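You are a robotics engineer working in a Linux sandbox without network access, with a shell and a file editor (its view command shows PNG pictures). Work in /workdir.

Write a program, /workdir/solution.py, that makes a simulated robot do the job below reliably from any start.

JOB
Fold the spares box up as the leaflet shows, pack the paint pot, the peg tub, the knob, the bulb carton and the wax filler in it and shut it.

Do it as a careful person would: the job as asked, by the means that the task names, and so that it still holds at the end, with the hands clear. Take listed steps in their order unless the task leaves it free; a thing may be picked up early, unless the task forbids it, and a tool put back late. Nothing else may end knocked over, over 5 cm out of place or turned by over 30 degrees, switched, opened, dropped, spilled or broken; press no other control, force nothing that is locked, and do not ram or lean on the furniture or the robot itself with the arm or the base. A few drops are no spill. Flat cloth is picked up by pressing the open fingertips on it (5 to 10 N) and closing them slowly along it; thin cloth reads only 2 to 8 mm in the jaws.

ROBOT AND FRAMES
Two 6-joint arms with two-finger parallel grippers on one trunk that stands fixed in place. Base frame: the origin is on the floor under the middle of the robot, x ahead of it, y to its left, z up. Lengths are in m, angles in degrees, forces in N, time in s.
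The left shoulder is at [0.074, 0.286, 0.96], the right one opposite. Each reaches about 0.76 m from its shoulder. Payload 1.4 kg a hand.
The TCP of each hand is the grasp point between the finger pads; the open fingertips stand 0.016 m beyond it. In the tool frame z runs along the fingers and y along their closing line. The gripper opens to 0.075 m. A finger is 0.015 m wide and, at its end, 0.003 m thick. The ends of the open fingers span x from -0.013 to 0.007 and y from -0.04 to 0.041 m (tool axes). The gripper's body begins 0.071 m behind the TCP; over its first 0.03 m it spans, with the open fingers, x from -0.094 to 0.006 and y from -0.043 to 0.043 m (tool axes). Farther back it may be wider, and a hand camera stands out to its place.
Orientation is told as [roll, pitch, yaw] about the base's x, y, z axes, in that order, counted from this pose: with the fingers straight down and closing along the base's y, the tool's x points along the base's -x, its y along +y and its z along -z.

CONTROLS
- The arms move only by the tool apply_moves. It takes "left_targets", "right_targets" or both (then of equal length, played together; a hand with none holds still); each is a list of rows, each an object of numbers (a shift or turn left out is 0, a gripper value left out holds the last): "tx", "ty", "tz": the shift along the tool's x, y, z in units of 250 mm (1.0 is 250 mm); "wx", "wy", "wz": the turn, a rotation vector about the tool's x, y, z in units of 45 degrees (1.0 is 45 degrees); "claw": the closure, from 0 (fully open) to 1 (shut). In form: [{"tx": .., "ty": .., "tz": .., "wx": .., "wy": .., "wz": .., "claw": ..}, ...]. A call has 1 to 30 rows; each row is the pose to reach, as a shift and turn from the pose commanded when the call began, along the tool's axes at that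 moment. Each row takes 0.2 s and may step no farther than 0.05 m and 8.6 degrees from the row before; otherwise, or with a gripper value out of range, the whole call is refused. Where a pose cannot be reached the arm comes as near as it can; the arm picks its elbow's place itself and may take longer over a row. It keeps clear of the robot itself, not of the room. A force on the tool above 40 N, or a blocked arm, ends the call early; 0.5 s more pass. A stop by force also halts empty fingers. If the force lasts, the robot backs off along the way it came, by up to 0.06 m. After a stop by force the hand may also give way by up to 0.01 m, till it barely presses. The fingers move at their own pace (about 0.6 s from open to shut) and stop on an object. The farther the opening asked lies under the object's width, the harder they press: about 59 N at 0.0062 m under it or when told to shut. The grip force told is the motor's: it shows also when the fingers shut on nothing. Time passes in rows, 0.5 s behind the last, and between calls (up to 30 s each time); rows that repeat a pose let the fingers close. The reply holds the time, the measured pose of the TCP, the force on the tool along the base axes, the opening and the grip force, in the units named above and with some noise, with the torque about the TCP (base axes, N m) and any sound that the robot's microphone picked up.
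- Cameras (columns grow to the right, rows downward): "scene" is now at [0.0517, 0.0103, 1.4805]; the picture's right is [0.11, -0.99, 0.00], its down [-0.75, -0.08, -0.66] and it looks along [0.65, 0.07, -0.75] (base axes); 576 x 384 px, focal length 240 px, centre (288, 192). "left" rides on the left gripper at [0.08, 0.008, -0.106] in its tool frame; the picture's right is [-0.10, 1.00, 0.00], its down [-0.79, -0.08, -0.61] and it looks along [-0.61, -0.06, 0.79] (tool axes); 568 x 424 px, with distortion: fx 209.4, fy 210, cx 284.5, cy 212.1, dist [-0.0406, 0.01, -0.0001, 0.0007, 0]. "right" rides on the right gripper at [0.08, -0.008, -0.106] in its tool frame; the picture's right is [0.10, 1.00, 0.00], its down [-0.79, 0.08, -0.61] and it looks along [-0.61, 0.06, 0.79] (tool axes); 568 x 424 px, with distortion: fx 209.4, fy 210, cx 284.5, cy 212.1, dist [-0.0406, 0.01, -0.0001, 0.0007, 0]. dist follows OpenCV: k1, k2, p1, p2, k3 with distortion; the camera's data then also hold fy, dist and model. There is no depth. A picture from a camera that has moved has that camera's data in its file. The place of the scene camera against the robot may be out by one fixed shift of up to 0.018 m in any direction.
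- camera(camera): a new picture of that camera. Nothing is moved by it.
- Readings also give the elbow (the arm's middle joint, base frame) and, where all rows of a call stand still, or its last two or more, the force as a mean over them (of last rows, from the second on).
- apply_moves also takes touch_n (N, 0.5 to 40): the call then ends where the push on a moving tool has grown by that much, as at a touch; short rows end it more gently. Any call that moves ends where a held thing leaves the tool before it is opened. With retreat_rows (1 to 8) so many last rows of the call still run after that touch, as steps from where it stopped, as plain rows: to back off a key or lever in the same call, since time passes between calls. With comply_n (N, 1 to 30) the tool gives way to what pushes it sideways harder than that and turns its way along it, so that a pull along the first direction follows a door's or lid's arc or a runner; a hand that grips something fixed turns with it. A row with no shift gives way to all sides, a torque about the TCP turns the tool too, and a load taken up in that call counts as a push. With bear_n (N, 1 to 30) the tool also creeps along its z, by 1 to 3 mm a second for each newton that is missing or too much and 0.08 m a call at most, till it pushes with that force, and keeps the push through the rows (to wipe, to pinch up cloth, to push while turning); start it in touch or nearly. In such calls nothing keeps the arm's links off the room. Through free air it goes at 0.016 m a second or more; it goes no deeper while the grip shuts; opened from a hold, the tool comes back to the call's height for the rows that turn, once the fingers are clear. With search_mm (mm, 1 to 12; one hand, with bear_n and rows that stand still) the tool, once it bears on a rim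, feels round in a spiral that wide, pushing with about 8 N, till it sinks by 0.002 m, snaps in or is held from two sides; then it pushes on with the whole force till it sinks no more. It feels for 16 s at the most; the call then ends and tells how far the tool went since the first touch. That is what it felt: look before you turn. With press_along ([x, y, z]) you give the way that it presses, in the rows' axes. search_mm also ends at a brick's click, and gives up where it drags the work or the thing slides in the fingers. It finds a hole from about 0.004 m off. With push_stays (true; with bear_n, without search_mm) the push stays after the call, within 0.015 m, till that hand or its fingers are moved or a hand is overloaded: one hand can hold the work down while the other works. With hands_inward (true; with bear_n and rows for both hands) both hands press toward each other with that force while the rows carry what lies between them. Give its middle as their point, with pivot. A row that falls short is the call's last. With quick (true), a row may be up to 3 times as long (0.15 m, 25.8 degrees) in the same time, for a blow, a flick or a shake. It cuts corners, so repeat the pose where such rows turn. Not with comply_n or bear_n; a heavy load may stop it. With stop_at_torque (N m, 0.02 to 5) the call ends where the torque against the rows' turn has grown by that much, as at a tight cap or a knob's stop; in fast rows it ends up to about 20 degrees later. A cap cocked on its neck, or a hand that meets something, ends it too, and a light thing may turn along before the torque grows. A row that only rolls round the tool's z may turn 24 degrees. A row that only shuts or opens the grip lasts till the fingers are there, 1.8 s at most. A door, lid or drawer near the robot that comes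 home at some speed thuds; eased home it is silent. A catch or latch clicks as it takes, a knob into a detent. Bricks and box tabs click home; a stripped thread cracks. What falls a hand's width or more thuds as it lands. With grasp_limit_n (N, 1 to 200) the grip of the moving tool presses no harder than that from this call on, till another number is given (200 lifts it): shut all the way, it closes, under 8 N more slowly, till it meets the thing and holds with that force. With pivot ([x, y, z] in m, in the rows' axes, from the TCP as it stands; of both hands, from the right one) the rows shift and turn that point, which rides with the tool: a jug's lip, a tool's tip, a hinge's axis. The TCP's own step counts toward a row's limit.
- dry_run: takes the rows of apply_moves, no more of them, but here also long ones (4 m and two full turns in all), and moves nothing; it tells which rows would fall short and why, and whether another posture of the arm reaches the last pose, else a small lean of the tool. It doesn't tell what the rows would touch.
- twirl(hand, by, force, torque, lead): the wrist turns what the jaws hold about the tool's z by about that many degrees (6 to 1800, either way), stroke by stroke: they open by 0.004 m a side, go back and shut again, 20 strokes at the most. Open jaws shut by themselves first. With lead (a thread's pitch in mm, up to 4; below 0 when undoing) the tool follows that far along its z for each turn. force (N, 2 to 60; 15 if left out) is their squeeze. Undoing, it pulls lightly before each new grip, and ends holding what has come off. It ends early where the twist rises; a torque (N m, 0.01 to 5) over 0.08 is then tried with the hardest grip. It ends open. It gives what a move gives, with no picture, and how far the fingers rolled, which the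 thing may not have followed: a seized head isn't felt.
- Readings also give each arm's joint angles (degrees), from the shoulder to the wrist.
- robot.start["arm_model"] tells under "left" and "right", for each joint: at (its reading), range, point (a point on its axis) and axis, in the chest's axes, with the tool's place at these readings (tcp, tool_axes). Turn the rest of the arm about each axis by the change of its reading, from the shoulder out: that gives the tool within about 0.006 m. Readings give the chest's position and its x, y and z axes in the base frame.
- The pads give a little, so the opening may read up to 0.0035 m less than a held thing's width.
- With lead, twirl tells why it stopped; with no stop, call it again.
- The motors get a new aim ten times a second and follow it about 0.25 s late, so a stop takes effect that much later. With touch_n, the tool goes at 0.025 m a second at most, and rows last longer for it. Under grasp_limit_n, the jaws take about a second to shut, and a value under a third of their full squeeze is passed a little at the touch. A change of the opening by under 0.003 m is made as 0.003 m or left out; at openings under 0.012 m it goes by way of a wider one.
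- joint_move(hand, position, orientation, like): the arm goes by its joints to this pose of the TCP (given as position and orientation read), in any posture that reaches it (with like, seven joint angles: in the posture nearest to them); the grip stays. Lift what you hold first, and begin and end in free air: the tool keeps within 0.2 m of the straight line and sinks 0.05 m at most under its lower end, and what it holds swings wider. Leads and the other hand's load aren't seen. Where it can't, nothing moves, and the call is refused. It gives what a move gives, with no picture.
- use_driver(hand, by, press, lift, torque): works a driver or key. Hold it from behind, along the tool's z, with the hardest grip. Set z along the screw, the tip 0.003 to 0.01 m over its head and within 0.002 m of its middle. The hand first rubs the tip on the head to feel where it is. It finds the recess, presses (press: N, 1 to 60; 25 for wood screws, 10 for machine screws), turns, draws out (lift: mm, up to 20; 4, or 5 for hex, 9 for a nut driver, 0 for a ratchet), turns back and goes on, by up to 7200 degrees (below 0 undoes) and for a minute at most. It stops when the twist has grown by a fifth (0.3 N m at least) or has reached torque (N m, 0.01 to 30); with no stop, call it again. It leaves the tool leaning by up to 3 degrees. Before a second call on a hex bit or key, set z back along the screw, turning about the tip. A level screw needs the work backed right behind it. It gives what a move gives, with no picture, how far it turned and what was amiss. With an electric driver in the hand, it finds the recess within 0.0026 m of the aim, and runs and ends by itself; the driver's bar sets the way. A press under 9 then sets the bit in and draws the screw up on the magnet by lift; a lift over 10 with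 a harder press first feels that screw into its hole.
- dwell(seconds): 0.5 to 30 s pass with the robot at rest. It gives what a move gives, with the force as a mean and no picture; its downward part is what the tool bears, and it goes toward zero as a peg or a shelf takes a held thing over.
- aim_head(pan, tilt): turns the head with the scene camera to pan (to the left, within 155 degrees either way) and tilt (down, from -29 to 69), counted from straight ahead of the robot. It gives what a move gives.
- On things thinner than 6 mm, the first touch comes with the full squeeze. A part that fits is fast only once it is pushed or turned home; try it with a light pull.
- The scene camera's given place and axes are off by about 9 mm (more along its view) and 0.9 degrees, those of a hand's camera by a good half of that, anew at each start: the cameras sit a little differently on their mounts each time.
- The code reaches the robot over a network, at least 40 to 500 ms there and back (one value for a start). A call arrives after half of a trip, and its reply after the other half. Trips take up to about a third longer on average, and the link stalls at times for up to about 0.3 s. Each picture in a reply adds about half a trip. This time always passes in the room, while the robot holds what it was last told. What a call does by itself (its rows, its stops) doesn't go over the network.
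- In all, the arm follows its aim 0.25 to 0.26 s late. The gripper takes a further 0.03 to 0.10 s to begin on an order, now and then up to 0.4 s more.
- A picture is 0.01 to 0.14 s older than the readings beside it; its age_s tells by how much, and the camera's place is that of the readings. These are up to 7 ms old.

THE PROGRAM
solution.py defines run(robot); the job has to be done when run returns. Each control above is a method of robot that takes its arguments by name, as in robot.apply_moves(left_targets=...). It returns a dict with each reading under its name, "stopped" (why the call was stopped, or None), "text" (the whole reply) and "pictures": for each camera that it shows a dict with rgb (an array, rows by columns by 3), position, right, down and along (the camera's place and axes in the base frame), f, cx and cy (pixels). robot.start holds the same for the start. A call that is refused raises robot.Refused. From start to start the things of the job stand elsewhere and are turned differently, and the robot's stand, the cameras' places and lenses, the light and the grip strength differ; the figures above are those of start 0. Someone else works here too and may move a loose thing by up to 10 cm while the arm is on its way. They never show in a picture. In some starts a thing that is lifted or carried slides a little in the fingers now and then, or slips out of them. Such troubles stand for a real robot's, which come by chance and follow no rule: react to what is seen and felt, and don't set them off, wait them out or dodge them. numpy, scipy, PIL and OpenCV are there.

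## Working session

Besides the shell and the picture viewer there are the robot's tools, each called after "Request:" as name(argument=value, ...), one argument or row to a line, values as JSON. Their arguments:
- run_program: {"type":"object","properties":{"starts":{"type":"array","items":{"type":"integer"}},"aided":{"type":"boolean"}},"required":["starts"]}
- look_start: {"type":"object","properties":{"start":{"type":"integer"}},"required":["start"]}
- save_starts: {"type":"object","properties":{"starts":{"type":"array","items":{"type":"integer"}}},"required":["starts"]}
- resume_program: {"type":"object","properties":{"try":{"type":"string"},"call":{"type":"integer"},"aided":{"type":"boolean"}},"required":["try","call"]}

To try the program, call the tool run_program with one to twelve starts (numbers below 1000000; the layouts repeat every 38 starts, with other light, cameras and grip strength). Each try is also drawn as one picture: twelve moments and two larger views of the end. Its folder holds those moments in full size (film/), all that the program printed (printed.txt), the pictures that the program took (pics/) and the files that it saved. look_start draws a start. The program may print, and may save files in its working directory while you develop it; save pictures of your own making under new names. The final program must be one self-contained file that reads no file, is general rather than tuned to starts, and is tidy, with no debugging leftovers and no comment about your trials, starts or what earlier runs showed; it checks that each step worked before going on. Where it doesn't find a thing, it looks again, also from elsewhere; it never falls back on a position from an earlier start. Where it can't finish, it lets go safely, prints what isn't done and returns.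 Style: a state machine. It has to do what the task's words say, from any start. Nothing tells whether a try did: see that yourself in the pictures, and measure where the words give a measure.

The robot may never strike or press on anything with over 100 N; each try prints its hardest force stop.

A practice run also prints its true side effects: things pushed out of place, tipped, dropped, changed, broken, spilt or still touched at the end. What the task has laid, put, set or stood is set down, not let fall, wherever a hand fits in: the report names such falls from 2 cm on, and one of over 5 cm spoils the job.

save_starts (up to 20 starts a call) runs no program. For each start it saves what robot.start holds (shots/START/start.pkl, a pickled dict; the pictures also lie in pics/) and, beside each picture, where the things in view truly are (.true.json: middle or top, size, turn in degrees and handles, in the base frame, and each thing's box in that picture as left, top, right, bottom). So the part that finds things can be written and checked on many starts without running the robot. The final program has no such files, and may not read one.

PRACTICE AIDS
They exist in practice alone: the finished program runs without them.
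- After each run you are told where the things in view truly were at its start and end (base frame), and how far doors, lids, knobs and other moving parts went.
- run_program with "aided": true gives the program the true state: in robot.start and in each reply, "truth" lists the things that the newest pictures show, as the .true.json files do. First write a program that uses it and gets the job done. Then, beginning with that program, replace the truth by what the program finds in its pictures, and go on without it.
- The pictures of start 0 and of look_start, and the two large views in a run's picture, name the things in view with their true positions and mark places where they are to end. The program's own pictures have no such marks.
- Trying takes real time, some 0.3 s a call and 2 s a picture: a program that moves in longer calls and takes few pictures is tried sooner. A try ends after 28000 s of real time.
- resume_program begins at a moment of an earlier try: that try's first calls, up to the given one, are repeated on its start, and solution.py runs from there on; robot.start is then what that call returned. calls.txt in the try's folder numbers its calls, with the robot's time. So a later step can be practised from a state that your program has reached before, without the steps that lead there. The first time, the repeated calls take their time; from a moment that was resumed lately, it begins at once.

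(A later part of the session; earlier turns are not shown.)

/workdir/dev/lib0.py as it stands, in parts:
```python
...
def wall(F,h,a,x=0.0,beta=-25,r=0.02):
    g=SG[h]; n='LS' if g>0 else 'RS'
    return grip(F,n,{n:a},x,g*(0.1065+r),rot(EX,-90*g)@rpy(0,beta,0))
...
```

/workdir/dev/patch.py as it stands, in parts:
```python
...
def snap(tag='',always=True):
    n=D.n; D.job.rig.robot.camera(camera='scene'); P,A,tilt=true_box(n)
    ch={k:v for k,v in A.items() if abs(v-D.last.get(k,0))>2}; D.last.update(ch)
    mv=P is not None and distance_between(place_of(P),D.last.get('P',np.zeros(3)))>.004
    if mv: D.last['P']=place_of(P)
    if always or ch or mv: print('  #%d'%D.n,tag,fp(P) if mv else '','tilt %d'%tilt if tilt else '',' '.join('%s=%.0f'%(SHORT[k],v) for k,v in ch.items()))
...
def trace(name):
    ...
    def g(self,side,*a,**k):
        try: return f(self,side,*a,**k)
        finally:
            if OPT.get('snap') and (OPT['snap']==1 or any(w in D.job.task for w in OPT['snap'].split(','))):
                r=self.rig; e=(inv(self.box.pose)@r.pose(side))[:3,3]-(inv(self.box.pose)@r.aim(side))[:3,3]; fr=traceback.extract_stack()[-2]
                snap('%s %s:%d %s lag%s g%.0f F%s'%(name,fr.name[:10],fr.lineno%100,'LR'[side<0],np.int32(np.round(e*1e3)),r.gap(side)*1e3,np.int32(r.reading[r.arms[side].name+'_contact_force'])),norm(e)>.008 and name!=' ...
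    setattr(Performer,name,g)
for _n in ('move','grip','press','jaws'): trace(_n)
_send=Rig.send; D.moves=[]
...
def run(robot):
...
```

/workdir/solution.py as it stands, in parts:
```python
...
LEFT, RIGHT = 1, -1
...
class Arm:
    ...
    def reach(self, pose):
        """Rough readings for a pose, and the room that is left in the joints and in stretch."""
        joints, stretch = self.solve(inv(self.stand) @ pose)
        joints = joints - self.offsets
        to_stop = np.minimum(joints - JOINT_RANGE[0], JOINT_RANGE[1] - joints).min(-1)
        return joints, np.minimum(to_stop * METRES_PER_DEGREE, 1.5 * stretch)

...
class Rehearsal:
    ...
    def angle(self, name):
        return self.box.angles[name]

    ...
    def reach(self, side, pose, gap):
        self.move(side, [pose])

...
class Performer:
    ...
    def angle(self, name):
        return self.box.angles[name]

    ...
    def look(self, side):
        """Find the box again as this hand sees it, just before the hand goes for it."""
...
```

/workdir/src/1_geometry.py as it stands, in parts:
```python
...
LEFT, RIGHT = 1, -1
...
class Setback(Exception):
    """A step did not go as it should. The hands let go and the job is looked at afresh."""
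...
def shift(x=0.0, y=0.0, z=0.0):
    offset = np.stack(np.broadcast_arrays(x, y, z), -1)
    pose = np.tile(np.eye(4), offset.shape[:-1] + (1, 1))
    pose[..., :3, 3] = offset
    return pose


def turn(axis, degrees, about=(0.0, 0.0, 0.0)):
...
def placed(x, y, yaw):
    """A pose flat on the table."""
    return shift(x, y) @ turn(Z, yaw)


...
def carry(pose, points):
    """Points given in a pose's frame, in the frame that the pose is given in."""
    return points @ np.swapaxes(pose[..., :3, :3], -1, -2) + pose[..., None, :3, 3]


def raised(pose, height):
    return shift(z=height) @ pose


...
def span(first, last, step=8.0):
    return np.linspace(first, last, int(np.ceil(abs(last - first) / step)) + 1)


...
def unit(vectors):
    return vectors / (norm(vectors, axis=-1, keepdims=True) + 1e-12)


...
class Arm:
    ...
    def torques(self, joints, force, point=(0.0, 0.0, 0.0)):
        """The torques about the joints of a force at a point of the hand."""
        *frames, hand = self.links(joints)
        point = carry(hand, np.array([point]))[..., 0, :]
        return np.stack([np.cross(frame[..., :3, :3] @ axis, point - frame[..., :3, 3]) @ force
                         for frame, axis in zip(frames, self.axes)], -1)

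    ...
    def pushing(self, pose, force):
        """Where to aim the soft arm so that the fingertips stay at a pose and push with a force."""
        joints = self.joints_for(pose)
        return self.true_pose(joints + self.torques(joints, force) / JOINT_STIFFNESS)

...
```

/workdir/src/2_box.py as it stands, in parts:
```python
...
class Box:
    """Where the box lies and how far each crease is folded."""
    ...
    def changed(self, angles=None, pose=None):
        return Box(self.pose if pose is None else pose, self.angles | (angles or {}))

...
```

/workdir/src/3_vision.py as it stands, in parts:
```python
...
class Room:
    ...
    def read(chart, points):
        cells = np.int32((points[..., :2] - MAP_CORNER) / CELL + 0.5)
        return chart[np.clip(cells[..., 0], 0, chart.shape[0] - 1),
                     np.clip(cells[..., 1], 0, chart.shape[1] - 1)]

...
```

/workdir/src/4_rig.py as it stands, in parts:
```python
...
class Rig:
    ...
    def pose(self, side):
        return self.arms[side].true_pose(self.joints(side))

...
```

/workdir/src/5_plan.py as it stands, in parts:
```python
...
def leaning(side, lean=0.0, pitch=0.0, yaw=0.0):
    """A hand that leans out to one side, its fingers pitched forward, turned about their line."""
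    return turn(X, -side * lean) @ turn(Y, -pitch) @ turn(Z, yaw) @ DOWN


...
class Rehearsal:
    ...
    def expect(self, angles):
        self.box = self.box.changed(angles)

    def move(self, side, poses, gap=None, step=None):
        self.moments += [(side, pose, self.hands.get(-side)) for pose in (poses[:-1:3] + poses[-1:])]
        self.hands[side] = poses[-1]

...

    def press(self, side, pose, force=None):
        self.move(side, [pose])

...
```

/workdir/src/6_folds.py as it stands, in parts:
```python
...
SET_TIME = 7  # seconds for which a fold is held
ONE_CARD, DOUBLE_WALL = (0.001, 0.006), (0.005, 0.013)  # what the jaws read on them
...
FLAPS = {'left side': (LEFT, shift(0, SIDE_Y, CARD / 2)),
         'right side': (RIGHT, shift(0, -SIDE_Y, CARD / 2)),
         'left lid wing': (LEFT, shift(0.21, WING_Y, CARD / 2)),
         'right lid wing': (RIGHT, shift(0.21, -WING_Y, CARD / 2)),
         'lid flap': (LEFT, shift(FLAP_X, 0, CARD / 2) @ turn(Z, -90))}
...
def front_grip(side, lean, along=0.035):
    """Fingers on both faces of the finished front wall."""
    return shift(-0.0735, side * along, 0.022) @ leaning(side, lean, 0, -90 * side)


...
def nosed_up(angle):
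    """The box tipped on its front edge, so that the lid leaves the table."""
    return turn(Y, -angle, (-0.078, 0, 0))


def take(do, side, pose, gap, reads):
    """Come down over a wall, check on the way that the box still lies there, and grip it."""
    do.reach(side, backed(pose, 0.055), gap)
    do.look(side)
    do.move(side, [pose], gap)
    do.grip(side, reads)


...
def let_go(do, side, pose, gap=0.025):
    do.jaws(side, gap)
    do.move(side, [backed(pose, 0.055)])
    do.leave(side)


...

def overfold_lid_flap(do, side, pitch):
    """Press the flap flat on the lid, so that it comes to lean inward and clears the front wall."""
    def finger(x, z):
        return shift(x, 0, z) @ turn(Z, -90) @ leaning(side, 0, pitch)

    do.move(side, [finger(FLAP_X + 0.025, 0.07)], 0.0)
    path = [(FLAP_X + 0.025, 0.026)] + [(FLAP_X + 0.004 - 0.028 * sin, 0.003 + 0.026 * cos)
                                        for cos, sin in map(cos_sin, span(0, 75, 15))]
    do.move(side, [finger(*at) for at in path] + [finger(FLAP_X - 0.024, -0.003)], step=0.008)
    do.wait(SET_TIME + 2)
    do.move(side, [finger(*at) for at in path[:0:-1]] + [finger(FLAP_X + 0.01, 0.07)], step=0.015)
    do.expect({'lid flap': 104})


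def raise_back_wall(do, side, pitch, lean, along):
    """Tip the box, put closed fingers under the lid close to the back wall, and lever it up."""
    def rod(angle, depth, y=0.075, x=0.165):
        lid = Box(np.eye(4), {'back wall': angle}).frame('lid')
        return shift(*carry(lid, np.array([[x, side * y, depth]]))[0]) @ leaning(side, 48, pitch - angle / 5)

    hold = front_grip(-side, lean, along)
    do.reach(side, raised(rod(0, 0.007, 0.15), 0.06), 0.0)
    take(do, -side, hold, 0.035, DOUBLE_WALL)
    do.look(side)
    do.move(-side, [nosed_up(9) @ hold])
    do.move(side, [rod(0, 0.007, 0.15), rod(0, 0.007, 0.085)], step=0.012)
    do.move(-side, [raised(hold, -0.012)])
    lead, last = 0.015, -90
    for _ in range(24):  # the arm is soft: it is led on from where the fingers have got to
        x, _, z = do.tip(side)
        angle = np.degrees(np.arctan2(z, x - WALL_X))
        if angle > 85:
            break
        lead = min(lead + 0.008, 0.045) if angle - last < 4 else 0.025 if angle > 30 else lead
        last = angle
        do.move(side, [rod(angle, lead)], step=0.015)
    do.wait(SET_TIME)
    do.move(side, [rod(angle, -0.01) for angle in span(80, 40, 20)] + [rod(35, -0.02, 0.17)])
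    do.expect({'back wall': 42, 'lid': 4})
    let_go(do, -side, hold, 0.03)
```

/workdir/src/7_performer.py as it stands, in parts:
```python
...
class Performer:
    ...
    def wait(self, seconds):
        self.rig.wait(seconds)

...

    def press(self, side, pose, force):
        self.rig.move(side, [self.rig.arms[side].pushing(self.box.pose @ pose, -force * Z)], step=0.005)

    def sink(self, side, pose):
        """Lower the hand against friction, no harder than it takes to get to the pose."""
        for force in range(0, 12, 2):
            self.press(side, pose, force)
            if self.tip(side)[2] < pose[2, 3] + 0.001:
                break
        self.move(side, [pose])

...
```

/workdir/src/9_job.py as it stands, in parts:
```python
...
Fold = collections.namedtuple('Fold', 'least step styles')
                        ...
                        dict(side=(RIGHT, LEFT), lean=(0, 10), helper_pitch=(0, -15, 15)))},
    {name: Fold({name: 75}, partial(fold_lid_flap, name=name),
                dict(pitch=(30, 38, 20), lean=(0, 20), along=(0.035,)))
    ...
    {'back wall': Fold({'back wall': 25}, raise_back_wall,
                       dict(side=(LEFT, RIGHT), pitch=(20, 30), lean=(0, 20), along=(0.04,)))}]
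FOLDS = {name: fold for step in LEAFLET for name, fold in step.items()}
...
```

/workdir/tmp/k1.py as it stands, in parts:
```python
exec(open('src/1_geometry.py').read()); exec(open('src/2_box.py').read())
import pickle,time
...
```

Request:
resume_program(
  try="065_start14",
  call=378,
  aided=true,
)

```text
start 14: the program ran to its end; ended at 831 s after 317 calls; force stops 0; side effects: none; picture: runs/070_start14/film.png
truly, at the start (base frame, m): spares box middle [0.395, 0.037, 0.741], turned -74.0 degrees; paint pot middle [0.708, -0.201, 0.77], turned -90.0 degrees; spares box inside top [0.396, 0.037, 0.743], turned -74.0 degrees; peg tub middle [0.686, -0.285, 0.765], turned -90.0 degrees; knob middle [0.621, -0.201, 0.766], turned -90.0 degrees; bulb carton middle [0.591, -0.283, 0.768], turned -82.0 degrees; wax filler middle [0.518, -0.221, 0.762], turned -95.0 degrees; spares box wall top middle [0.272, 0.002, 0.741], turned to -0.0 degrees (shut 90.0, open 0.0); spares box front wall middle [0.298, 0.009, 0.741], turned to -0.0 degrees (shut 90.0, open 0.0); spares box inner wall middle [0.247, -0.006, 0.741], turned to 0.0 degrees (shut 90.0, open 0.0); spares box left front ear middle [0.26, 0.133, 0.741], turned to -0.0 degrees (shut 90.0, open 0.0); spares box right front ear middle [0.332, -0.116, 0.741], turned to -0.0 degrees (shut 90.0, open 0.0); spares box left side middle [0.358, 0.162, 0.741], turned to 0.0 degrees (shut 90.0, open 0.0); spares box right side middle [0.431, -0.088, 0.741], turned to 0.0 degrees (shut 90.0, open 0.0); spares box back wall middle [0.491, 0.065, 0.741], turned to -0.0 degrees (shut 90.0, open 0.0); spares box left back ear middle [0.454, 0.189, 0.741], turned to 0.0 degrees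 (shut 90.0, open 0.0)
truly, at the end (base frame, m): spares box middle [0.372, 0.006, 0.741], turned -63.0 degrees; paint pot middle [0.708, -0.201, 0.77], turned -90.0 degrees; spares box inside top [0.374, 0.006, 0.743], turned -63.0 degrees; peg tub middle [0.686, -0.285, 0.765], turned -90.0 degrees; knob middle [0.621, -0.201, 0.766], turned -90.0 degrees; bulb carton middle [0.591, -0.283, 0.768], turned -82.0 degrees; wax filler middle [0.518, -0.221, 0.762], turned -95.0 degrees; spares box left lid wing middle [0.465, 0.169, 0.835], turned to 85.1 degrees (shut 90.0, open 0.0); spares box right side middle [0.421, -0.09, 0.765], turned to 88.7 degrees (shut 90.0, open 0.0); spares box wall top middle [0.307, -0.028, 0.789], turned to 77.4 degrees (shut 90.0, open 0.0); spares box lid flap middle [0.558, 0.1, 0.883], turned to 84.9 degrees (shut 90.0, open 0.0); spares box left back ear middle [0.403, 0.112, 0.766], turned to 84.8 degrees (shut 90.0, open 0.0); spares box inner wall middle [0.31, -0.026, 0.767], turned to 101.5 degrees (shut 90.0, open 0.0); spares box front wall middle [0.304, -0.029, 0.765], turned to 89.5 degrees (shut 90.0, open 0.0); spares box left side middle [0.324, 0.101, 0.765], turned to 88.7 degrees (shut 90.0, open 0.0); spares box lid middle [0.52, 0.081, 0.82], turned to -0.2 degrees (shut 90.0, open 0.0)
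truly, parts that move: spares box wall top turns from 90 (shut) to 0 (open) degrees: -0 at the start, -0 to 98.5 on the way, 77.4 at the end; spares box front wall turns from 90 (shut) to 0 (open) degrees: -0 at the start, -0 to 90.7 on the way, 89.5 at the end; spares box inner wall turns from 90 (shut) to 0 (open) degrees: 0 at the start, 0 to 109.5 on the way, 101.5 at the end; spares box left front ear turns from 90 (shut) to 0 (open) degrees: -0 at the start, -0 to 92.8 on the way, 89.6 at the end; spares box right front ear turns from 90 (shut) to 0 (open) degrees: -0 at the start, -0 to 104.7 on the way, 89.6 at the end; spares box left side turns from 90 (shut) to 0 (open) degrees: 0 at the start, 0 to 90.2 on the way, 88.7 at the end; spares box right side turns from 90 (shut) to 0 (open) degrees: 0 at the start, 0 to 91.7 on the way, 88.7 at the end; spares box back wall turns from 90 (shut) to 0 (open) degrees: -0 at the start, -1.4 to 90.5 on the way, 41.5 at the end
```

```bash
cd /workdir && dev/lg 070 12
```

```text
--- runs/070_start14
  #414 jaws click_inne:91 R lag[ 8  5 17] g28 F[0 0 4]   FW=87 WT=89 IW=43
  #418 press sink:40 R lag[14 10 20] g28 F[1 0 5]   IW=49
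  #420 press sink:40 R lag[17 13 17] g28 F[-1 -2  3]   WT=95 IW=52
  #424 move sink:43 R lag[6 2 2] g28 F[3 2 0] (0.432 0.075 -0.4)  
  #426 jaws pinch:48 R lag[8 2 6] g13 F[0 0 1] (0.439 0.076 -0.7) tilt 2 WT=73 IW=100
  #428 jaws pinch:50 R lag[5 2 4] g17 F[0 0 0]   
  #430 jaws pinch:48 R lag[3 2 4] g8 F[0 0 1]  tilt 1 FW=90 IW=110
  #432 jaws click_inne:94 R lag[3 2 4] g9 F[-2 -2  2] (0.436 0.077 -0.1) tilt 1 
  #434 press click_inne:96 R lag[26 36 44] g9 F[ 0  1 15]   IW=107
  #436 press click_inne:96 R lag[32 43 51] g9 F[ 0  0 17]   WT=77 IW=103
  #437 apply_moves  heard: click, click
  #438 press click_inne:96 R lag[36 50 58] g9 F[ 0  0 21]   WT=80 IW=100
 inspect #448 (0.435 0.077 -0.3) err -1 -2 0.2  RFE=90(-5) 
  choose lid flap room 28 [3.58e-01 2.00e-02 6.00e+01] 38 0 0.035
  #458 jaws let_go:19 R lag[-1  0  0] g25 F[0 0 0] (0.362 0.019 59.2)  
 inspect #464 (0.362 0.019 59.2) err -1 -1 -0.2  WT=80(-9) RFE=90(-5) 
== lid flap #464 t=586 (0.361 0.018 59.0) {'pitch': 38, 'lean': 0, 'along': 0.035}
 look #468 (0.362 0.019 59.1) err -1 -1 -0.3  RFE=90(-6) 
  #472 grip take:11 R lag[1 1 1] g9 F[1 0 1]   
  #484 move fold_lid_f:20 R lag[ 0 -1  1] g9 F[ 0 -1  0]   LID=2
  #486 move fold_lid_f:21 L lag[ 6  0 -4] g30 F[ 0 -1  0]   LID=4
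  #490 grip fold_lid_f:23 L lag[-3  2  3] g2 F[0 1 0]   TK=41 LID=2
  #492 move twist_up:86 L lag[-2 -3  2] g2 F[0 0 2] (0.363 0.017 58.1)  TK=144
  #495 move twist_up:88 L lag[-2  1  3] g2 F[-3  0  0]   TK=88
  #497 jaws twist_up:90 L lag[-2  0  3] g25 F[-1  0  0]   TK=85
  #503 move overfold_l:40 L lag[ 19 -10  15] g0 F[0 1 2]   TK=113
  #506 move overfold_l:42 L lag[-2  1 -2] g0 F[ 2 -1 -1] (0.361 0.015 58.9)  TK=85
 inspect #515 (0.361 0.015 58.8) err -1 0 -0.0  WT=79(-10) 
  choose left lid wing room 28 [ 0.358  0.14  42.   ] 30 0 0.035
  #525 jaws let_go:19 R lag[ 2 -1  2] g25 F[0 0 0] (0.360 0.137 42.1)  
 inspect #531 (0.360 0.137 42.0) err -0 -1 -0.0  IW=100(-7) 
== left lid wing #531 t=668 (0.360 0.135 42.0) {'pitch': 30, 'lean': 0, 'along': 0.035}
  #539 grip take:11 R lag[2 1 3] g9 F[0 0 0]   
  #551 move fold_lid_f:20 R lag[1 0 3] g9 F[-2 -4  0]  tilt 1 LID=2
  #553 move fold_lid_f:21 L lag[ 3  5 -4] g30 F[0 2 0] (0.365 0.137 40.7) tilt 1 LID=5
  #555 move fold_lid_f:22 L lag[-1  1  0] g30 F[-1  0  1]  tilt 1 LID=2
  #557 grip fold_lid_f:23 L lag[ 0 -2  4] g2 F[0 0 0]   LW=43
  #564 move twist_up:86 L lag[ 3 -2  6] g2 F[-3  1  2] (0.365 0.146 42.2)  LW=144 LID=0
  #567 move twist_up:88 L lag[4 2 7] g2 F[-2  0  4]   LW=90
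  #569 jaws twist_up:90 L lag[4 4 8] g25 F[0 0 0]   LW=85
 inspect #575 (0.365 0.147 42.2) err -1 -2 -0.3  IW=100(-7) LW=85(-6) 
  choose right lid wing room 16 [ 3.7e-01 -1.0e-02  3.0e+01] 38 0 0.035
  #585 jaws let_go:19 R lag[2 2 3] g25 F[0 1 1] (0.371 -0.004 29.5)  
 inspect #591 (0.371 -0.004 29.6) err -3 -0 -0.2   
== right lid wing #591 t=735 (0.368 -0.005 29.5) {'pitch': 38, 'lean': 0, 'along': 0.035}
  #599 grip take:11 L lag[0 0 3] g9 F[-1 -1  1]   
  #613 move fold_lid_f:21 R lag[  2 -10  -9] g30 F[ 4  0 -1]  tilt 1 LID=4
  #617 grip fold_lid_f:23 R lag[0 3 2] g2 F[ 0 -1  0]   RW=44 LID=0
  #624 move twist_up:86 R lag[1 3 4] g2 F[-1 -1  1] (0.376 0.002 28.5) tilt 1 RW=143
  #627 move twist_up:88 R lag[4 3 4] g2 F[3 2 0] (0.377 0.002 29.4)  RW=88
  #629 jaws twist_up:90 R lag[0 1 0] g25 F[-2 -1  0]   RW=85
 inspect #635 (0.377 0.002 29.2) err -4 -1 -0.1   
== back wall #635 t=781 (0.373 0.001 29.1) {'side': 1, 'pitch': 20, 'lean': 0, 'along': 0.04}
 look #639 (0.377 0.002 29.2) err -4 -2 -0.3  IW=101(-6) 
  #643 grip take:11 R lag[0 2 3] g9 F[0 0 0]   
  #651 move raise_back:58 R lag[ 2  2 13] g9 F[-3 -4  6] (0.378 0.001 28.0) tilt 2 BW=10 LID=3
  #653 move raise_back:67 L lag[  4  13 -13] g0 F[ 0  2 -3]  tilt 2 
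  #655 move raise_back:67 L lag[  2  13 -15] g0 F[ 3  2 -5]  tilt 2 BW=15
  #657 move raise_back:67 L lag[  3  14 -16] g0 F[ 1  1 -4]  tilt 2 BW=19
  #659 move raise_back:67 L lag[  3  14 -17] g0 F[ 2  1 -5]  tilt 2 BW=23
  #661 move raise_back:67 L lag[  4  15 -19] g0 F[ 3  2 -3]  tilt 3 BW=27 LID=8
  #663 move raise_back:67 L lag[  6  15 -18] g0 F[ 1  2 -4]  tilt 3 LBE=84 BW=35
  #665 move raise_back:67 L lag[  8  14 -16] g0 F[ 2  2 -5]  tilt 3 BW=40
  #667 move raise_back:67 L lag[  7  14 -16] g0 F[ 0  3 -2]  tilt 3 BW=47
  #669 move raise_back:67 L lag[  8  13 -15] g0 F[ 3  3 -2] (0.381 -0.001 27.7) tilt 3 LBE=86 BW=53
  #671 move raise_back:67 L lag[  9  13 -16] g0 F[ 1  2 -3]  tilt 3 BW=59 LID=6
  #673 move raise_back:67 L lag[ 11  13 -16] g0 F[ 2  2 -2]  tilt 3 BW=64
  #675 move raise_back:67 L lag[ 10  13 -16] g0 F[ 1  3 -4]  tilt 3 BW=70
  #677 move raise_back:67 L lag[ 10  13 -15] g0 F[ 2  3 -4]  tilt 3 LBE=88 BW=77
  #679 move raise_back:67 L lag[ 10   9 -10] g0 F[ 2  2 -2]  tilt 2 BW=84
  #681 move raise_back:67 L lag[13  6 -7] g0 F[0 1 0]  tilt 2 BW=90
  #683 move raise_back:67 L lag[22  6 -6] g0 F[ 2  3 -2]  tilt 2 
  #686 move raise_back:69 L lag[-2 -2 -1] g0 F[ 0 -1  0]  tilt 1 LBE=85 BW=44 RBE=85
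  #688 jaws let_go:19 R lag[3 1 9] g30 F[0 0 1]   
 inspect #695 (0.380 -0.001 27.5) err -4 -0 -0.3  LID=-0(+3) 
END #695 t=831 cpu=15
```

```bash
cd /workdir && python3 - <<'E'
p='src/1_geometry.py'; s=open(p).read()
s=s.replace('''        return np.stack([np.cross(frame[..., :3, :3] @ axis, point - frame[..., :3, 3]) @ force
                         for frame, axis in zip(frames, self.axes)], -1)''','''        return np.stack([(np.cross(frame[..., :3, :3] @ axis, point - frame[..., :3, 3]) * force).sum(-1)
                         for frame, axis in zip(frames, self.axes)], -1)''')
open(p,'w').write(s)
p='src/7_performer.py'; s=open(p).read()
s=s.replace('''    def press(self, side, pose, force):
        self.rig.move(side, [self.rig.arms[side].pushing(self.box.pose @ pose, -force * Z)], step=0.005)
''','''    def push(self, side, poses, forces, step=0.01):
        """Move through poses against what resists with these forces."""
        forces = np.array(forces) @ self.box.pose[:3, :3].T
        self.rig.move(side, self.rig.arms[side].pushing(self.box.pose @ np.array(poses), forces), step=step)

    def press(self, side, pose, force):
        self.push(side, [pose], [-force * Z], 0.005)
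''')
open(p,'w').write(s)
p='src/5_plan.py'; s=open(p).read()
s=s.replace('''    def press(self, side, pose, force=None):''','''    def push(self, side, poses, forces, step=None):
        self.move(side, poses)

    def press(self, side, pose, force=None):''')
open(p,'w').write(s)
p='src/6_folds.py'; s=open(p).read()
a=s.index('def overfold_lid_flap'); b=s.index('def raise_back_wall')
s=s[:a]+'''def overfold_lid_flap(do, side, pitch):
    """Press the flap flat on the lid, so that it comes to lean inward and clears the front wall."""
    def panel(angle):
        return FLAPS['lid flap'][1] @ turn(X, angle)

    def finger(angle, off=0.003):
        tip = carry(panel(angle), np.array([[0, 0.027, -off]]))[0]
        return shift(*tip) @ turn(Z, -90) @ leaning(side, 0, pitch)

    behind = finger(90, 0.024)
    do.move(side, [raised(behind, 0.04)], 0.0)
    do.move(side, [behind])
    angles = span(95, 176, 10)
    do.push(side, [finger(angle) for angle in angles],
            [panel(angle)[:3, 2] * np.interp(angle, (95, 140, 176), (1, 3, 4)) for angle in angles], 0.008)
    do.wait(SET_TIME + 2)
    do.move(side, [finger(angle, 0.006) for angle in span(176, 95, 15)] + [raised(behind, 0.04)], step=0.015)
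    do.expect({'lid flap': 104})


'''+s[b:]
open(p,'w').write(s)
p='dev/patch.py'; s=open(p).read()
s=s.replace("for _n in ('move','grip','press','jaws')","for _n in ('move','grip','push','jaws')").replace("name!='press'","name!='push'")
open(p,'w').write(s)
E
cat > tmp/e.py <<'E'
def experiment(job,do,rig):
    do.box=Box(placed(.363,.017,58.1),do.box.angles|{'lid flap':85}); job.task='lid flap'
    op=do.push
    def push(side,poses,forces,step):
        for p,f in zip(poses,forces):
            op(side,[p],[f],step); snap('tip %s want %s'%(np.round(do.tip(side)*1e3),np.round(p[:3,3]*1e3)))
    do.push=push
    overfold_lid_flap(do,LEFT,38); snap('end')
E
dev/build truth=1 setbacks=1 resume=070:499 exp=tmp/e.py; sed -n '497,501p' runs/070_start14/calls.txt
```

```text
/workdir/runs/070_start14/state_464.pkl fold
497 622.8 s camera
498 624.0 s apply_moves
499 624.0 s camera
500 625.0 s apply_moves
501 625.1 s camera
```

Request:
resume_program(
  try="070_start14",
  call=499,
  aided=true,
)

```text
start 14: the program ran to its end; ended at 649 s after 26 calls; force stops 0; side effects: spares front is still touched; spares inner is still touched; picture: runs/071_start14/film.png
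truly, at the start (base frame, m): spares box middle [0.395, 0.037, 0.741], turned -74.0 degrees; paint pot middle [0.708, -0.201, 0.77], turned -90.0 degrees; spares box inside top [0.396, 0.037, 0.743], turned -74.0 degrees; peg tub middle [0.686, -0.285, 0.765], turned -90.0 degrees; knob middle [0.621, -0.201, 0.766], turned -90.0 degrees; bulb carton middle [0.591, -0.283, 0.768], turned -82.0 degrees; wax filler middle [0.518, -0.221, 0.762], turned -95.0 degrees; spares box wall top middle [0.272, 0.002, 0.741], turned to -0.0 degrees (shut 90.0, open 0.0); spares box front wall middle [0.298, 0.009, 0.741], turned to -0.0 degrees (shut 90.0, open 0.0); spares box inner wall middle [0.247, -0.006, 0.741], turned to 0.0 degrees (shut 90.0, open 0.0); spares box left front ear middle [0.26, 0.133, 0.741], turned to -0.0 degrees (shut 90.0, open 0.0); spares box right front ear middle [0.332, -0.116, 0.741], turned to -0.0 degrees (shut 90.0, open 0.0); spares box left side middle [0.358, 0.162, 0.741], turned to 0.0 degrees (shut 90.0, open 0.0); spares box right side middle [0.431, -0.088, 0.741], turned to 0.0 degrees (shut 90.0, open 0.0); spares box back wall middle [0.491, 0.065, 0.741], turned to -0.0 degrees (shut 90.0, open 0.0); spares box left back ear middle [0.454, 0.189, 0.741], turned to 0.0 degrees (shut 90.0, open 0.0)
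truly, at the end (base frame, m): spares box middle [0.353, 0.023, 0.742], turned -32.0 degrees; paint pot middle [0.708, -0.201, 0.77], turned -90.0 degrees; spares box inside top [0.354, 0.024, 0.743], turned -32.0 degrees; peg tub middle [0.686, -0.285, 0.765], turned -90.0 degrees; knob middle [0.621, -0.201, 0.766], turned -90.0 degrees; bulb carton middle [0.591, -0.283, 0.768], turned -82.0 degrees; wax filler middle [0.518, -0.221, 0.762], turned -95.0 degrees; spares box wall top middle [0.314, -0.039, 0.789], turned to 79.5 degrees (shut 90.0, open 0.0); spares box inner wall middle [0.316, -0.037, 0.767], turned to 101.0 degrees (shut 90.0, open 0.0); spares box front wall middle [0.312, -0.042, 0.765], turned to 90.4 degrees (shut 90.0, open 0.0); spares box right front ear middle [0.38, -0.081, 0.766], turned to 89.8 degrees (shut 90.0, open 0.0); spares box lid flap middle [0.495, 0.25, 0.761], turned to 84.7 degrees (shut 90.0, open 0.0); spares box right side middle [0.444, -0.034, 0.765], turned to 88.8 degrees (shut 90.0, open 0.0); spares box left front ear middle [0.248, 0.002, 0.766], turned to 89.8 degrees (shut 90.0, open 0.0); spares box lid middle [0.457, 0.188, 0.742], turned to -0.0 degrees (shut 90.0, open 0.0); spares box right back ear middle [0.462, 0.045, 0.765], turned to 81.4 degrees (shut 90.0, open 0.0)
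truly, parts that move: spares box wall top turns from 90 (shut) to 0 (open) degrees: -0 at the start, -0 to 98.5 on the way, 79.5 at the end; spares box front wall turns from 90 (shut) to 0 (open) degrees: -0 at the start, -0 to 90.7 on the way, 90.4 at the end; spares box inner wall turns from 90 (shut) to 0 (open) degrees: 0 at the start, 0 to 109.5 on the way, 101 at the end; spares box left front ear turns from 90 (shut) to 0 (open) degrees: -0 at the start, -0 to 92.8 on the way, 89.8 at the end; spares box right front ear turns from 90 (shut) to 0 (open) degrees: -0 at the start, -0 to 104.7 on the way, 89.8 at the end; spares box left side turns from 90 (shut) to 0 (open) degrees: 0 at the start, 0 to 90.2 on the way, 88.7 at the end; spares box right side turns from 90 (shut) to 0 (open) degrees: 0 at the start, 0 to 91.7 on the way, 88.8 at the end; spares box back wall turns from 90 (shut) to 0 (open) degrees: -0 at the start, -0.8 to 2 on the way, -0.4 at the end
```

```bash
cd /workdir && dev/lg 071
```

```text
--- runs/071_start14
  #504 tip [266.   3.  26.] want [268.   0.  29.] (0.363 0.018 58.8)  TK=96 WT=80 IW=101 FW=90 RFE=90 RS=89 LFE=90
  #506 tip [262.   3.  26.] want [263.  -0.  28.]   TK=101
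  #508 tip [260.   3.  26.] want [259.  -0.  27.]   
  #510 tip [258.   3.  24.] want [255.  -0.  26.]   TK=106
  #512 tip [256.   3.  23.] want [252.  -0.  24.]   TK=112
  #514 tip [254.   2.  21.] want [248.  -0.  21.]   TK=119
  #516 tip [254.   2.  20.] want [245.  -0.  18.]   
  #518 tip [254.   2.  18.] want [243.  -0.  14.]   TK=121
  #520 tip [256.   0.  15.] want [241.  -0.  10.]   
  #522 tip [259.  -1.  12.] want [240.  -0.   6.]   TK=113
  #525 end   TK=85 RBE=81
END #525 t=649 cpu=1
```

```bash
cd /workdir && python3 - <<'E'
p='src/7_performer.py'; s=open(p).read()
s=s.replace('''    def sink(self''','''    def lever(self, side, path, stride, most):
        """Follow a path against a crease, with no more than so many newtons. The arms are soft:
        the hand is led on from where it has got to, and the box gives with the hand that holds it."""
        path = np.array(path)
        points = path[:, :3, 3]
        lengths = np.r_[0, np.cumsum(norm(np.diff(points, axis=0), axis=1))]
        tangents = unit(np.gradient(points, axis=0))
        rest, held_at = self.box.pose, self.rig.pose(-side)[:2, 3]
        force, last = 0.0, -stride
        while force <= most:
            self.box = self.box.changed(pose=shift(*self.rig.pose(-side)[:2, 3] - held_at) @ rest)
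            at = norm(points - self.tip(side), axis=1).argmin()
            if lengths[at] > lengths[-1] - stride / 4:
                return
            gain, last = (lengths[at] - last) / stride, max(last, lengths[at])
            force = max(0.0, force + np.interp(gain, (0.2, 0.9, 2), (1, 0, -1.5)))
            ahead = min(np.searchsorted(lengths, lengths[at] + stride), len(path) - 1)
            self.push(side, [path[ahead]], [force * tangents[(at + ahead) // 2]], 0.015)
        if lengths[at] < lengths[-1] - stride:
            raise Setback('the card does not give way')

    def sink(self''')
open(p,'w').write(s)
p='src/5_plan.py'; s=open(p).read()
s=s.replace('''    def push(self, side, poses, forces, step=None):
        self.move(side, poses)
''','''    def lever(self, side, path, stride, most):
        self.move(side, path[::4] + path[-1:])
''')
open(p,'w').write(s)
p='src/6_folds.py'; s=open(p).read()
s=s.replace('''    angles = span(95, 176, 10)
    do.push(side, [finger(angle) for angle in angles],
            [panel(angle)[:3, 2] * np.interp(angle, (95, 140, 176), (1, 3, 4)) for angle in angles], 0.008)
''','''    do.lever(side, [finger(angle) for angle in span(90, 172, 2)], 0.007, 9)
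    do.press(side, finger(178), 6)
''')
open(p,'w').write(s)
E
cat > tmp/e.py <<'E'
def experiment(job,do,rig):
    do.box=Box(placed(.363,.017,58.1),do.box.angles|{'lid flap':85}); job.task='lid flap'
    op=do.push
    def push(side,poses,forces,step):
        for p,f in zip(poses,forces):
            op(side,[p],[f],step); snap('%.1f tip %s want %s'%(norm(f),np.round(do.tip(side)*1e3),np.round(p[:3,3]*1e3)))
    do.push=push
    overfold_lid_flap(do,LEFT,38); snap('end')
E
dev/build truth=1 setbacks=1 resume=070:499 exp=tmp/e.py
```

```text
/workdir/runs/070_start14/state_464.pkl fold
```

Request:
resume_program(
  try="070_start14",
  call=499,
  aided=true,
)

```text
start 14: the program ran to its end; ended at 652 s after 32 calls; force stops 0; side effects: spares front is still touched; spares inner is still touched; picture: runs/072_start14/film.png
truly, at the start (base frame, m): spares box middle [0.395, 0.037, 0.741], turned -74.0 degrees; paint pot middle [0.708, -0.201, 0.77], turned -90.0 degrees; spares box inside top [0.396, 0.037, 0.743], turned -74.0 degrees; peg tub middle [0.686, -0.285, 0.765], turned -90.0 degrees; knob middle [0.621, -0.201, 0.766], turned -90.0 degrees; bulb carton middle [0.591, -0.283, 0.768], turned -82.0 degrees; wax filler middle [0.518, -0.221, 0.762], turned -95.0 degrees; spares box wall top middle [0.272, 0.002, 0.741], turned to -0.0 degrees (shut 90.0, open 0.0); spares box front wall middle [0.298, 0.009, 0.741], turned to -0.0 degrees (shut 90.0, open 0.0); spares box inner wall middle [0.247, -0.006, 0.741], turned to 0.0 degrees (shut 90.0, open 0.0); spares box left front ear middle [0.26, 0.133, 0.741], turned to -0.0 degrees (shut 90.0, open 0.0); spares box right front ear middle [0.332, -0.116, 0.741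], turned to -0.0 degrees (shut 90.0, open 0.0); spares box left side middle [0.358, 0.162, 0.741], turned to 0.0 degrees (shut 90.0, open 0.0); spares box right side middle [0.431, -0.088, 0.741], turned to 0.0 degrees (shut 90.0, open 0.0); spares box back wall middle [0.491, 0.065, 0.741], turned to -0.0 degrees (shut 90.0, open 0.0); spares box left back ear middle [0.454, 0.189, 0.741], turned to 0.0 degrees (shut 90.0, open 0.0)
truly, at the end (base frame, m): spares box middle [0.353, 0.022, 0.741], turned -32.0 degrees; paint pot middle [0.708, -0.201, 0.77], turned -90.0 degrees; spares box inside top [0.354, 0.024, 0.743], turned -32.0 degrees; peg tub middle [0.686, -0.285, 0.765], turned -90.0 degrees; knob middle [0.621, -0.201, 0.766], turned -90.0 degrees; bulb carton middle [0.591, -0.283, 0.768], turned -82.0 degrees; wax filler middle [0.518, -0.221, 0.762], turned -95.0 degrees; spares box wall top middle [0.314, -0.039, 0.789], turned to 79.5 degrees (shut 90.0, open 0.0); spares box inner wall middle [0.316, -0.037, 0.767], turned to 101.0 degrees (shut 90.0, open 0.0); spares box front wall middle [0.312, -0.042, 0.765], turned to 90.4 degrees (shut 90.0, open 0.0); spares box right front ear middle [0.38, -0.081, 0.766], turned to 89.8 degrees (shut 90.0, open 0.0); spares box lid flap middle [0.492, 0.245, 0.76], turned to 103.5 degrees (shut 90.0, open 0.0); spares box right side middle [0.444, -0.034, 0.765], turned to 88.8 degrees (shut 90.0, open 0.0); spares box lid middle [0.457, 0.188, 0.741], turned to -0.0 degrees (shut 90.0, open 0.0); spares box right back ear middle [0.462, 0.045, 0.765], turned to 81.4 degrees (shut 90.0, open 0.0); spares box left side middle [0.262, 0.079, 0.765], turned to 88.8 degrees (shut 90.0, open 0.0)
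truly, parts that move: spares box wall top turns from 90 (shut) to 0 (open) degrees: -0 at the start, -0 to 79.5 on the way, 79.5 at the end; spares box front wall turns from 90 (shut) to 0 (open) degrees: -0 at the start, -0 to 90.4 on the way, 90.4 at the end; spares box inner wall turns from 90 (shut) to 0 (open) degrees: 0 at the start, 0 to 101 on the way, 101 at the end; spares box left front ear turns from 90 (shut) to 0 (open) degrees: -0 at the start, -0 to -0 on the way, -0 at the end; spares box right front ear turns from 90 (shut) to 0 (open) degrees: -0 at the start, -0 to 89.9 on the way, 89.8 at the end; spares box left side turns from 90 (shut) to 0 (open) degrees: 0 at the start, 0 to 88.8 on the way, 88.8 at the end; spares box right side turns from 90 (shut) to 0 (open) degrees: 0 at the start, 0 to 88.8 on the way, 88.8 at the end; spares box back wall turns from 90 (shut) to 0 (open) degrees: -0 at the start, -0 to -0 on the way, -0 at the end
```

```bash
cd /workdir && dev/lg 072
```

```text
--- runs/072_start14
  #504 0.0 tip [267.   2.  27.] want [262.  -0.  28.] (0.363 0.018 58.8)  TK=95 WT=80 IW=101 FW=90 RFE=90 RS=89
  #506 0.7 tip [262.   2.  26.] want [260.  -0.  28.]   TK=102
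  #508 0.8 tip [260.   2.  25.] want [254.  -0.  25.]   
  #510 1.8 tip [259.   2.  25.] want [254.  -0.  25.]   TK=105
  #512 2.8 tip [255.   2.  23.] want [253.  -0.  25.] (0.361 0.015 58.5)  TK=115
  #514 3.1 tip [252.   2.  21.] want [249.  -0.  22.]   TK=128
  #516 3.5 tip [251.   2.  20.] want [246.  -0.  18.]   TK=134
  #518 4.2 tip [249.   3.  18.] want [244.  -0.  16.]   TK=140
  #520 4.9 tip [246.   3.  15.] want [243.  -0.  13.]   TK=153
  #522 5.2 tip [245.   3.  11.] want [241.  -0.   9.]   TK=164
  #524 5.5 tip [245.   3.   9.] want [241.  -0.   8.]   TK=170
  #526 6.4 tip [244.   3.   8.] want [241.  -0.   8.]   
  #528 6.0 tip [245.   3.   8.] want [240.  -0.   5.]   
  #531 end   TK=104 RBE=81 LS=89
END #531 t=652 cpu=1
```

```bash
cd /workdir && python3 - <<'E'
p='src/6_folds.py'; s=open(p).read()
a=s.index('def raise_back_wall')
s=s[:a]+'''def behind_lid(side, angle, x, pitch, y=0.075, off=0.003):
    """Closed fingers from one side at the lid's outer face, when it has been raised by an angle."""
    lid = Box(np.eye(4), {'back wall': min(angle, 90), 'lid': max(angle - 90, 0)}).frame('lid')
    tip = carry(lid, np.array([[x, side * y, -off]]))[0]
    return shift(*tip) @ leaning(side, 48, pitch - min(angle, 110) / 5)


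def raise_back_wall(do, side, pitch, lean, along):
    """Tip the box, put closed fingers under the lid close to the back wall, and lever it up."""
    def rod(angle, **place):
        return behind_lid(side, angle, 0.165, pitch, **place)

    hold = front_grip(-side, lean, along)
    do.reach(side, raised(rod(0, y=0.15), 0.07), 0.0)
    take(do, -side, hold, 0.035, DOUBLE_WALL)
    do.look(side)
    do.move(-side, [nosed_up(9) @ hold])
    do.move(side, [rod(0, y=0.15, off=-0.007), rod(0, y=0.085, off=-0.007)], step=0.012)
    do.move(-side, [raised(hold, -0.012)])
    do.lever(side, [rod(angle) for angle in span(6, 87, 2)], 0.015, 12)
    do.wait(SET_TIME)
    do.move(side, [rod(angle, off=0.01) for angle in span(80, 40, 20)] + [rod(35, y=0.17, off=0.02)])
    do.expect({'back wall': 42, 'lid': 2})
    let_go(do, -side, hold, 0.03)


def shut_lid(do, side, pitch, lean, along):
    """Push the lid over. The box is held till the push on the lid keeps it on the table."""
    def rod(angle, **place):
        return behind_lid(side, angle, 0.225, pitch, **place)

    hold = front_grip(-side, lean, along)
    first = min(do.angle('back wall') + do.angle('lid'), 115)
    do.reach(side, rod(first, y=0.15, off=0.035), 0.0)
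    take(do, -side, hold, 0.035, DOUBLE_WALL)
    do.look(side)
    do.move(side, [rod(first, off=0.035)])
    do.lever(side, [rod(angle) for angle in span(first - 8, 126, 2)], 0.02, 8)
    do.expect({'back wall': 90, 'lid': 35})
    do.move(-side, [hold])
    let_go(do, -side, hold, 0.03)
    do.lever(side, [rod(angle) for angle in span(120, 178, 2)], 0.015, 8)
    do.press(side, rod(180), 10)
    do.wait(SET_TIME)
    do.expect({'lid': 90, 'lid flap': 98, 'left lid wing': 90, 'right lid wing': 90})
    do.move(side, [rod(180), rod(180, off=0.06)], step=0.01)


'''
open(p,'w').write(s)
p='src/9_job.py'; s=open(p).read()
s=s.replace('''lean=(0, 20), along=(0.04,)))}]''','''lean=(0, 20), along=(0.04,)))},
    {'lid': Fold({'back wall': 82, 'lid': 82}, shut_lid,
                 dict(side=(LEFT, RIGHT), pitch=(25, 35, 15), lean=(45, 25, 0), along=(0.08,)))}]''')
s=s.replace("Fold({name: 75}, partial(fold_lid_flap","Fold({name: 75}, partial(fold_lid_flap")
open(p,'w').write(s)
p='dev/patch.py'; s=open(p).read()
s=s.replace("norm(e)>.008 and name!='push'","norm(e)>.008 and name=='move'")
open(p,'w').write(s)
E
cat > tmp/e.py <<'E'
def experiment(job,do,rig):
    do.box=Box(placed(.363,.017,58.1),do.box.angles|{'lid flap':104}); job.task='lid flap'
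    let_go(do,RIGHT,front_grip(RIGHT,0,.035),.03)
    job.run(job.inspect)
E
dev/build truth=1 snap=back,lid setbacks=1 resume=072:531 exp=tmp/e.py; sed -i "s/any(w in D.job.task for w in/any(D.job.task==w or w=='back' and D.job.task=='back wall' for w in/" solution.py
```

```text
/workdir/runs/072_start14/state_500.pkl fold
```

Request:
resume_program(
  try="072_start14",
  call=531,
  aided=true,
)

```text
start 14: the program ran to its end; ended at 864 s after 164 calls; force stops 0; side effects: spares front is still touched; picture: runs/073_start14/film.png
truly, at the start (base frame, m): spares box middle [0.395, 0.037, 0.741], turned -74.0 degrees; paint pot middle [0.708, -0.201, 0.77], turned -90.0 degrees; spares box inside top [0.396, 0.037, 0.743], turned -74.0 degrees; peg tub middle [0.686, -0.285, 0.765], turned -90.0 degrees; knob middle [0.621, -0.201, 0.766], turned -90.0 degrees; bulb carton middle [0.591, -0.283, 0.768], turned -82.0 degrees; wax filler middle [0.518, -0.221, 0.762], turned -95.0 degrees; spares box wall top middle [0.272, 0.002, 0.741], turned to -0.0 degrees (shut 90.0, open 0.0); spares box front wall middle [0.298, 0.009, 0.741], turned to -0.0 degrees (shut 90.0, open 0.0); spares box inner wall middle [0.247, -0.006, 0.741], turned to 0.0 degrees (shut 90.0, open 0.0); spares box left front ear middle [0.26, 0.133, 0.741], turned to -0.0 degrees (shut 90.0, open 0.0); spares box right front ear middle [0.332, -0.116, 0.741], turned to -0.0 degrees (shut 90.0, open 0.0); spares box left side middle [0.358, 0.162, 0.741], turned to 0.0 degrees (shut 90.0, open 0.0); spares box right side middle [0.431, -0.088, 0.741], turned to 0.0 degrees (shut 90.0, open 0.0); spares box back wall middle [0.491, 0.065, 0.741], turned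 to -0.0 degrees (shut 90.0, open 0.0); spares box left back ear middle [0.454, 0.189, 0.741], turned to 0.0 degrees (shut 90.0, open 0.0)
truly, at the end (base frame, m): spares box middle [0.4, 0.042, 0.742], turned -69.0 degrees; paint pot middle [0.708, -0.201, 0.77], turned -90.0 degrees; spares box inside top [0.402, 0.043, 0.743], turned -69.0 degrees; peg tub middle [0.686, -0.285, 0.765], turned -90.0 degrees; knob middle [0.621, -0.201, 0.766], turned -90.0 degrees; bulb carton middle [0.591, -0.283, 0.768], turned -82.0 degrees; wax filler middle [0.518, -0.221, 0.762], turned -95.0 degrees; spares box left lid wing middle [0.512, 0.195, 0.833], turned to 85.1 degrees (shut 90.0, open 0.0); spares box right front ear middle [0.359, -0.055, 0.764], turned to 89.6 degrees (shut 90.0, open 0.0); spares box right side middle [0.438, -0.057, 0.765], turned to 91.6 degrees (shut 90.0, open 0.0); spares box lid middle [0.557, 0.102, 0.818], turned to -0.4 degrees (shut 90.0, open 0.0); spares box wall top middle [0.332, 0.016, 0.789], turned to 78.6 degrees (shut 90.0, open 0.0); spares box inner wall middle [0.335, 0.017, 0.767], turned to 100.3 degrees (shut 90.0, open 0.0); spares box front wall middle [0.328, 0.015, 0.765], turned to 89.5 degrees (shut 90.0, open 0.0); spares box lid flap middle [0.594, 0.116, 0.875], turned to 103.3 degrees (shut 90.0, open 0.0); spares box left back ear middle [0.442, 0.144, 0.766], turned to 84.6 degrees (shut 90.0, open 0.0)
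truly, parts that move: spares box wall top turns from 90 (shut) to 0 (open) degrees: -0 at the start, -0 to 80 on the way, 78.6 at the end; spares box front wall turns from 90 (shut) to 0 (open) degrees: -0 at the start, -0 to 90.5 on the way, 89.5 at the end; spares box inner wall turns from 90 (shut) to 0 (open) degrees: 0 at the start, 0 to 101.9 on the way, 100.3 at the end; spares box left front ear turns from 90 (shut) to 0 (open) degrees: -0 at the start, -0 to 89.8 on the way, 89.6 at the end; spares box right front ear turns from 90 (shut) to 0 (open) degrees: -0 at the start, -0 to 90 on the way, 89.6 at the end; spares box left side turns from 90 (shut) to 0 (open) degrees: 0 at the start, 0 to 88.8 on the way, 88.8 at the end; spares box right side turns from 90 (shut) to 0 (open) degrees: 0 at the start, 0 to 91.6 on the way, 91.6 at the end; spares box back wall turns from 90 (shut) to 0 (open) degrees: -0 at the start, -1.2 to 90.5 on the way, 40.8 at the end
```

```bash
cd /workdir && dev/lg 073
```

```text
--- runs/073_start14
 inspect #539 (0.361 0.015 58.6) err -1 0 0.1  RFE=90(-4) TK=103 WT=79(-9) LBE=81 FW=90 IW=100(+4) RS=89 
  choose left lid wing room 28 [ 0.358  0.14  42.   ] 30 0 0.035
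 inspect #551 (0.361 0.138 42.1) err 0 -1 -0.4  IW=100(-6) 
== left lid wing #551 t=680 (0.361 0.136 41.7) {'pitch': 30, 'lean': 0, 'along': 0.035}
 look #555 (0.361 0.137 41.8) err -2 -2 -0.4  IW=100(-6) 
 inspect #579 (0.369 0.149 41.8) err -3 -3 -0.2  LW=85(-3) TK=103(-7) IW=100(-8) 
  choose right lid wing room 16 [ 3.7e-01 -1.0e-02  3.0e+01] 38 0 0.035
 look #582 (0.369 0.149 41.6) err 1 -1 0.0  RFE=90(-5) 
 inspect #591 (0.370 -0.003 29.8) err -2 -0 0.2  RFE=90(-8) 
== right lid wing #591 t=745 (0.369 -0.004 30.0) {'pitch': 38, 'lean': 0, 'along': 0.035}
 inspect #619 (0.372 0.004 29.6) err -2 0 0.0   
== back wall #619 t=790 (0.370 0.004 29.7) {'side': 1, 'pitch': 20, 'lean': 0, 'along': 0.04}
 look #623 (0.372 0.004 29.6) err -2 -1 -0.2  RFE=90(-7) RBE=81(+5) 
  #627 grip take:14 R lag[ 1  1 -1] g9 F[0 0 0]   
  #635 move raise_back:72 R lag[ 3  2 11] g9 F[ 0 -1  5] (0.375 0.004 28.6) tilt 2 LID=3 BW=11
  #641 push lever:87 L lag[  1  15 -18] g0 F[ 0  2 -1] (0.378 0.002 27.7) tilt 3 BW=15
  #643 push lever:87 L lag[  1  16 -19] g0 F[ 0  2 -3]  tilt 3 BW=19
  #645 push lever:87 L lag[  3  16 -20] g0 F[ 0  1 -4] (0.380 0.001 26.7) tilt 3 LID=6 BW=26
  #647 push lever:87 L lag[  7  17 -22] g0 F[ 0  2 -5]  tilt 3 LID=9 BW=28
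  #649 push lever:87 L lag[  7  16 -19] g0 F[ 2  3 -4]  tilt 3 LBE=84 BW=37
  #651 push lever:87 L lag[  9  15 -17] g0 F[ 0  2 -4]  tilt 3 LID=6 BW=48
  #653 push lever:87 L lag[  9  13 -16] g0 F[ 0  3 -2]  tilt 3 LBE=87 BW=59
  #655 push lever:87 L lag[ 10  12 -15] g0 F[ 1  0 -5]  tilt 3 BW=74
  #657 push lever:87 L lag[11  5 -8] g0 F[ 1  2 -1]  tilt 3 LBE=89 BW=86
  #659 push lever:87 L lag[15  1 -3] g0 F[ 1  2 -2]  tilt 2 BW=90
  #662 move raise_back:75 L lag[ 2  0 -1] g0 F[0 0 0]  tilt 1 LBE=85 BW=43 RBE=85
  #664 jaws let_go:22 R lag[3 0 5] g30 F[0 0 0]   BW=41
 inspect #671 (0.381 -0.000 27.2) err -4 -0 -0.4   
  choose room 28 [ 4.08e-01 -1.00e-02  1.80e+01] 1 25 45 0.08
  #681 jaws let_go:22 R lag[0 3 2] g25 F[0 0 0] (0.405 -0.006 18.8)  
 inspect #687 (0.405 -0.006 18.8) err -3 0 -0.1   
== lid #687 t=855 (0.403 -0.006 18.7) {'side': 1, 'pitch': 25, 'lean': 45, 'along': 0.08}
  #693 move take:13 R lag[20  3 24] g35 F[ 0 -5 11] (0.407 0.028 22.1)  
  #695 grip take:14 R lag[18  4 18] g1 F[ 1 -1  7] (0.408 0.035 21.5)  RS=92 RBE=88
Setback: the jaws read 1 mm where they should hold the card.
== give_up #695 t=864
Not done: lid.
END #695 t=864 cpu=17
```

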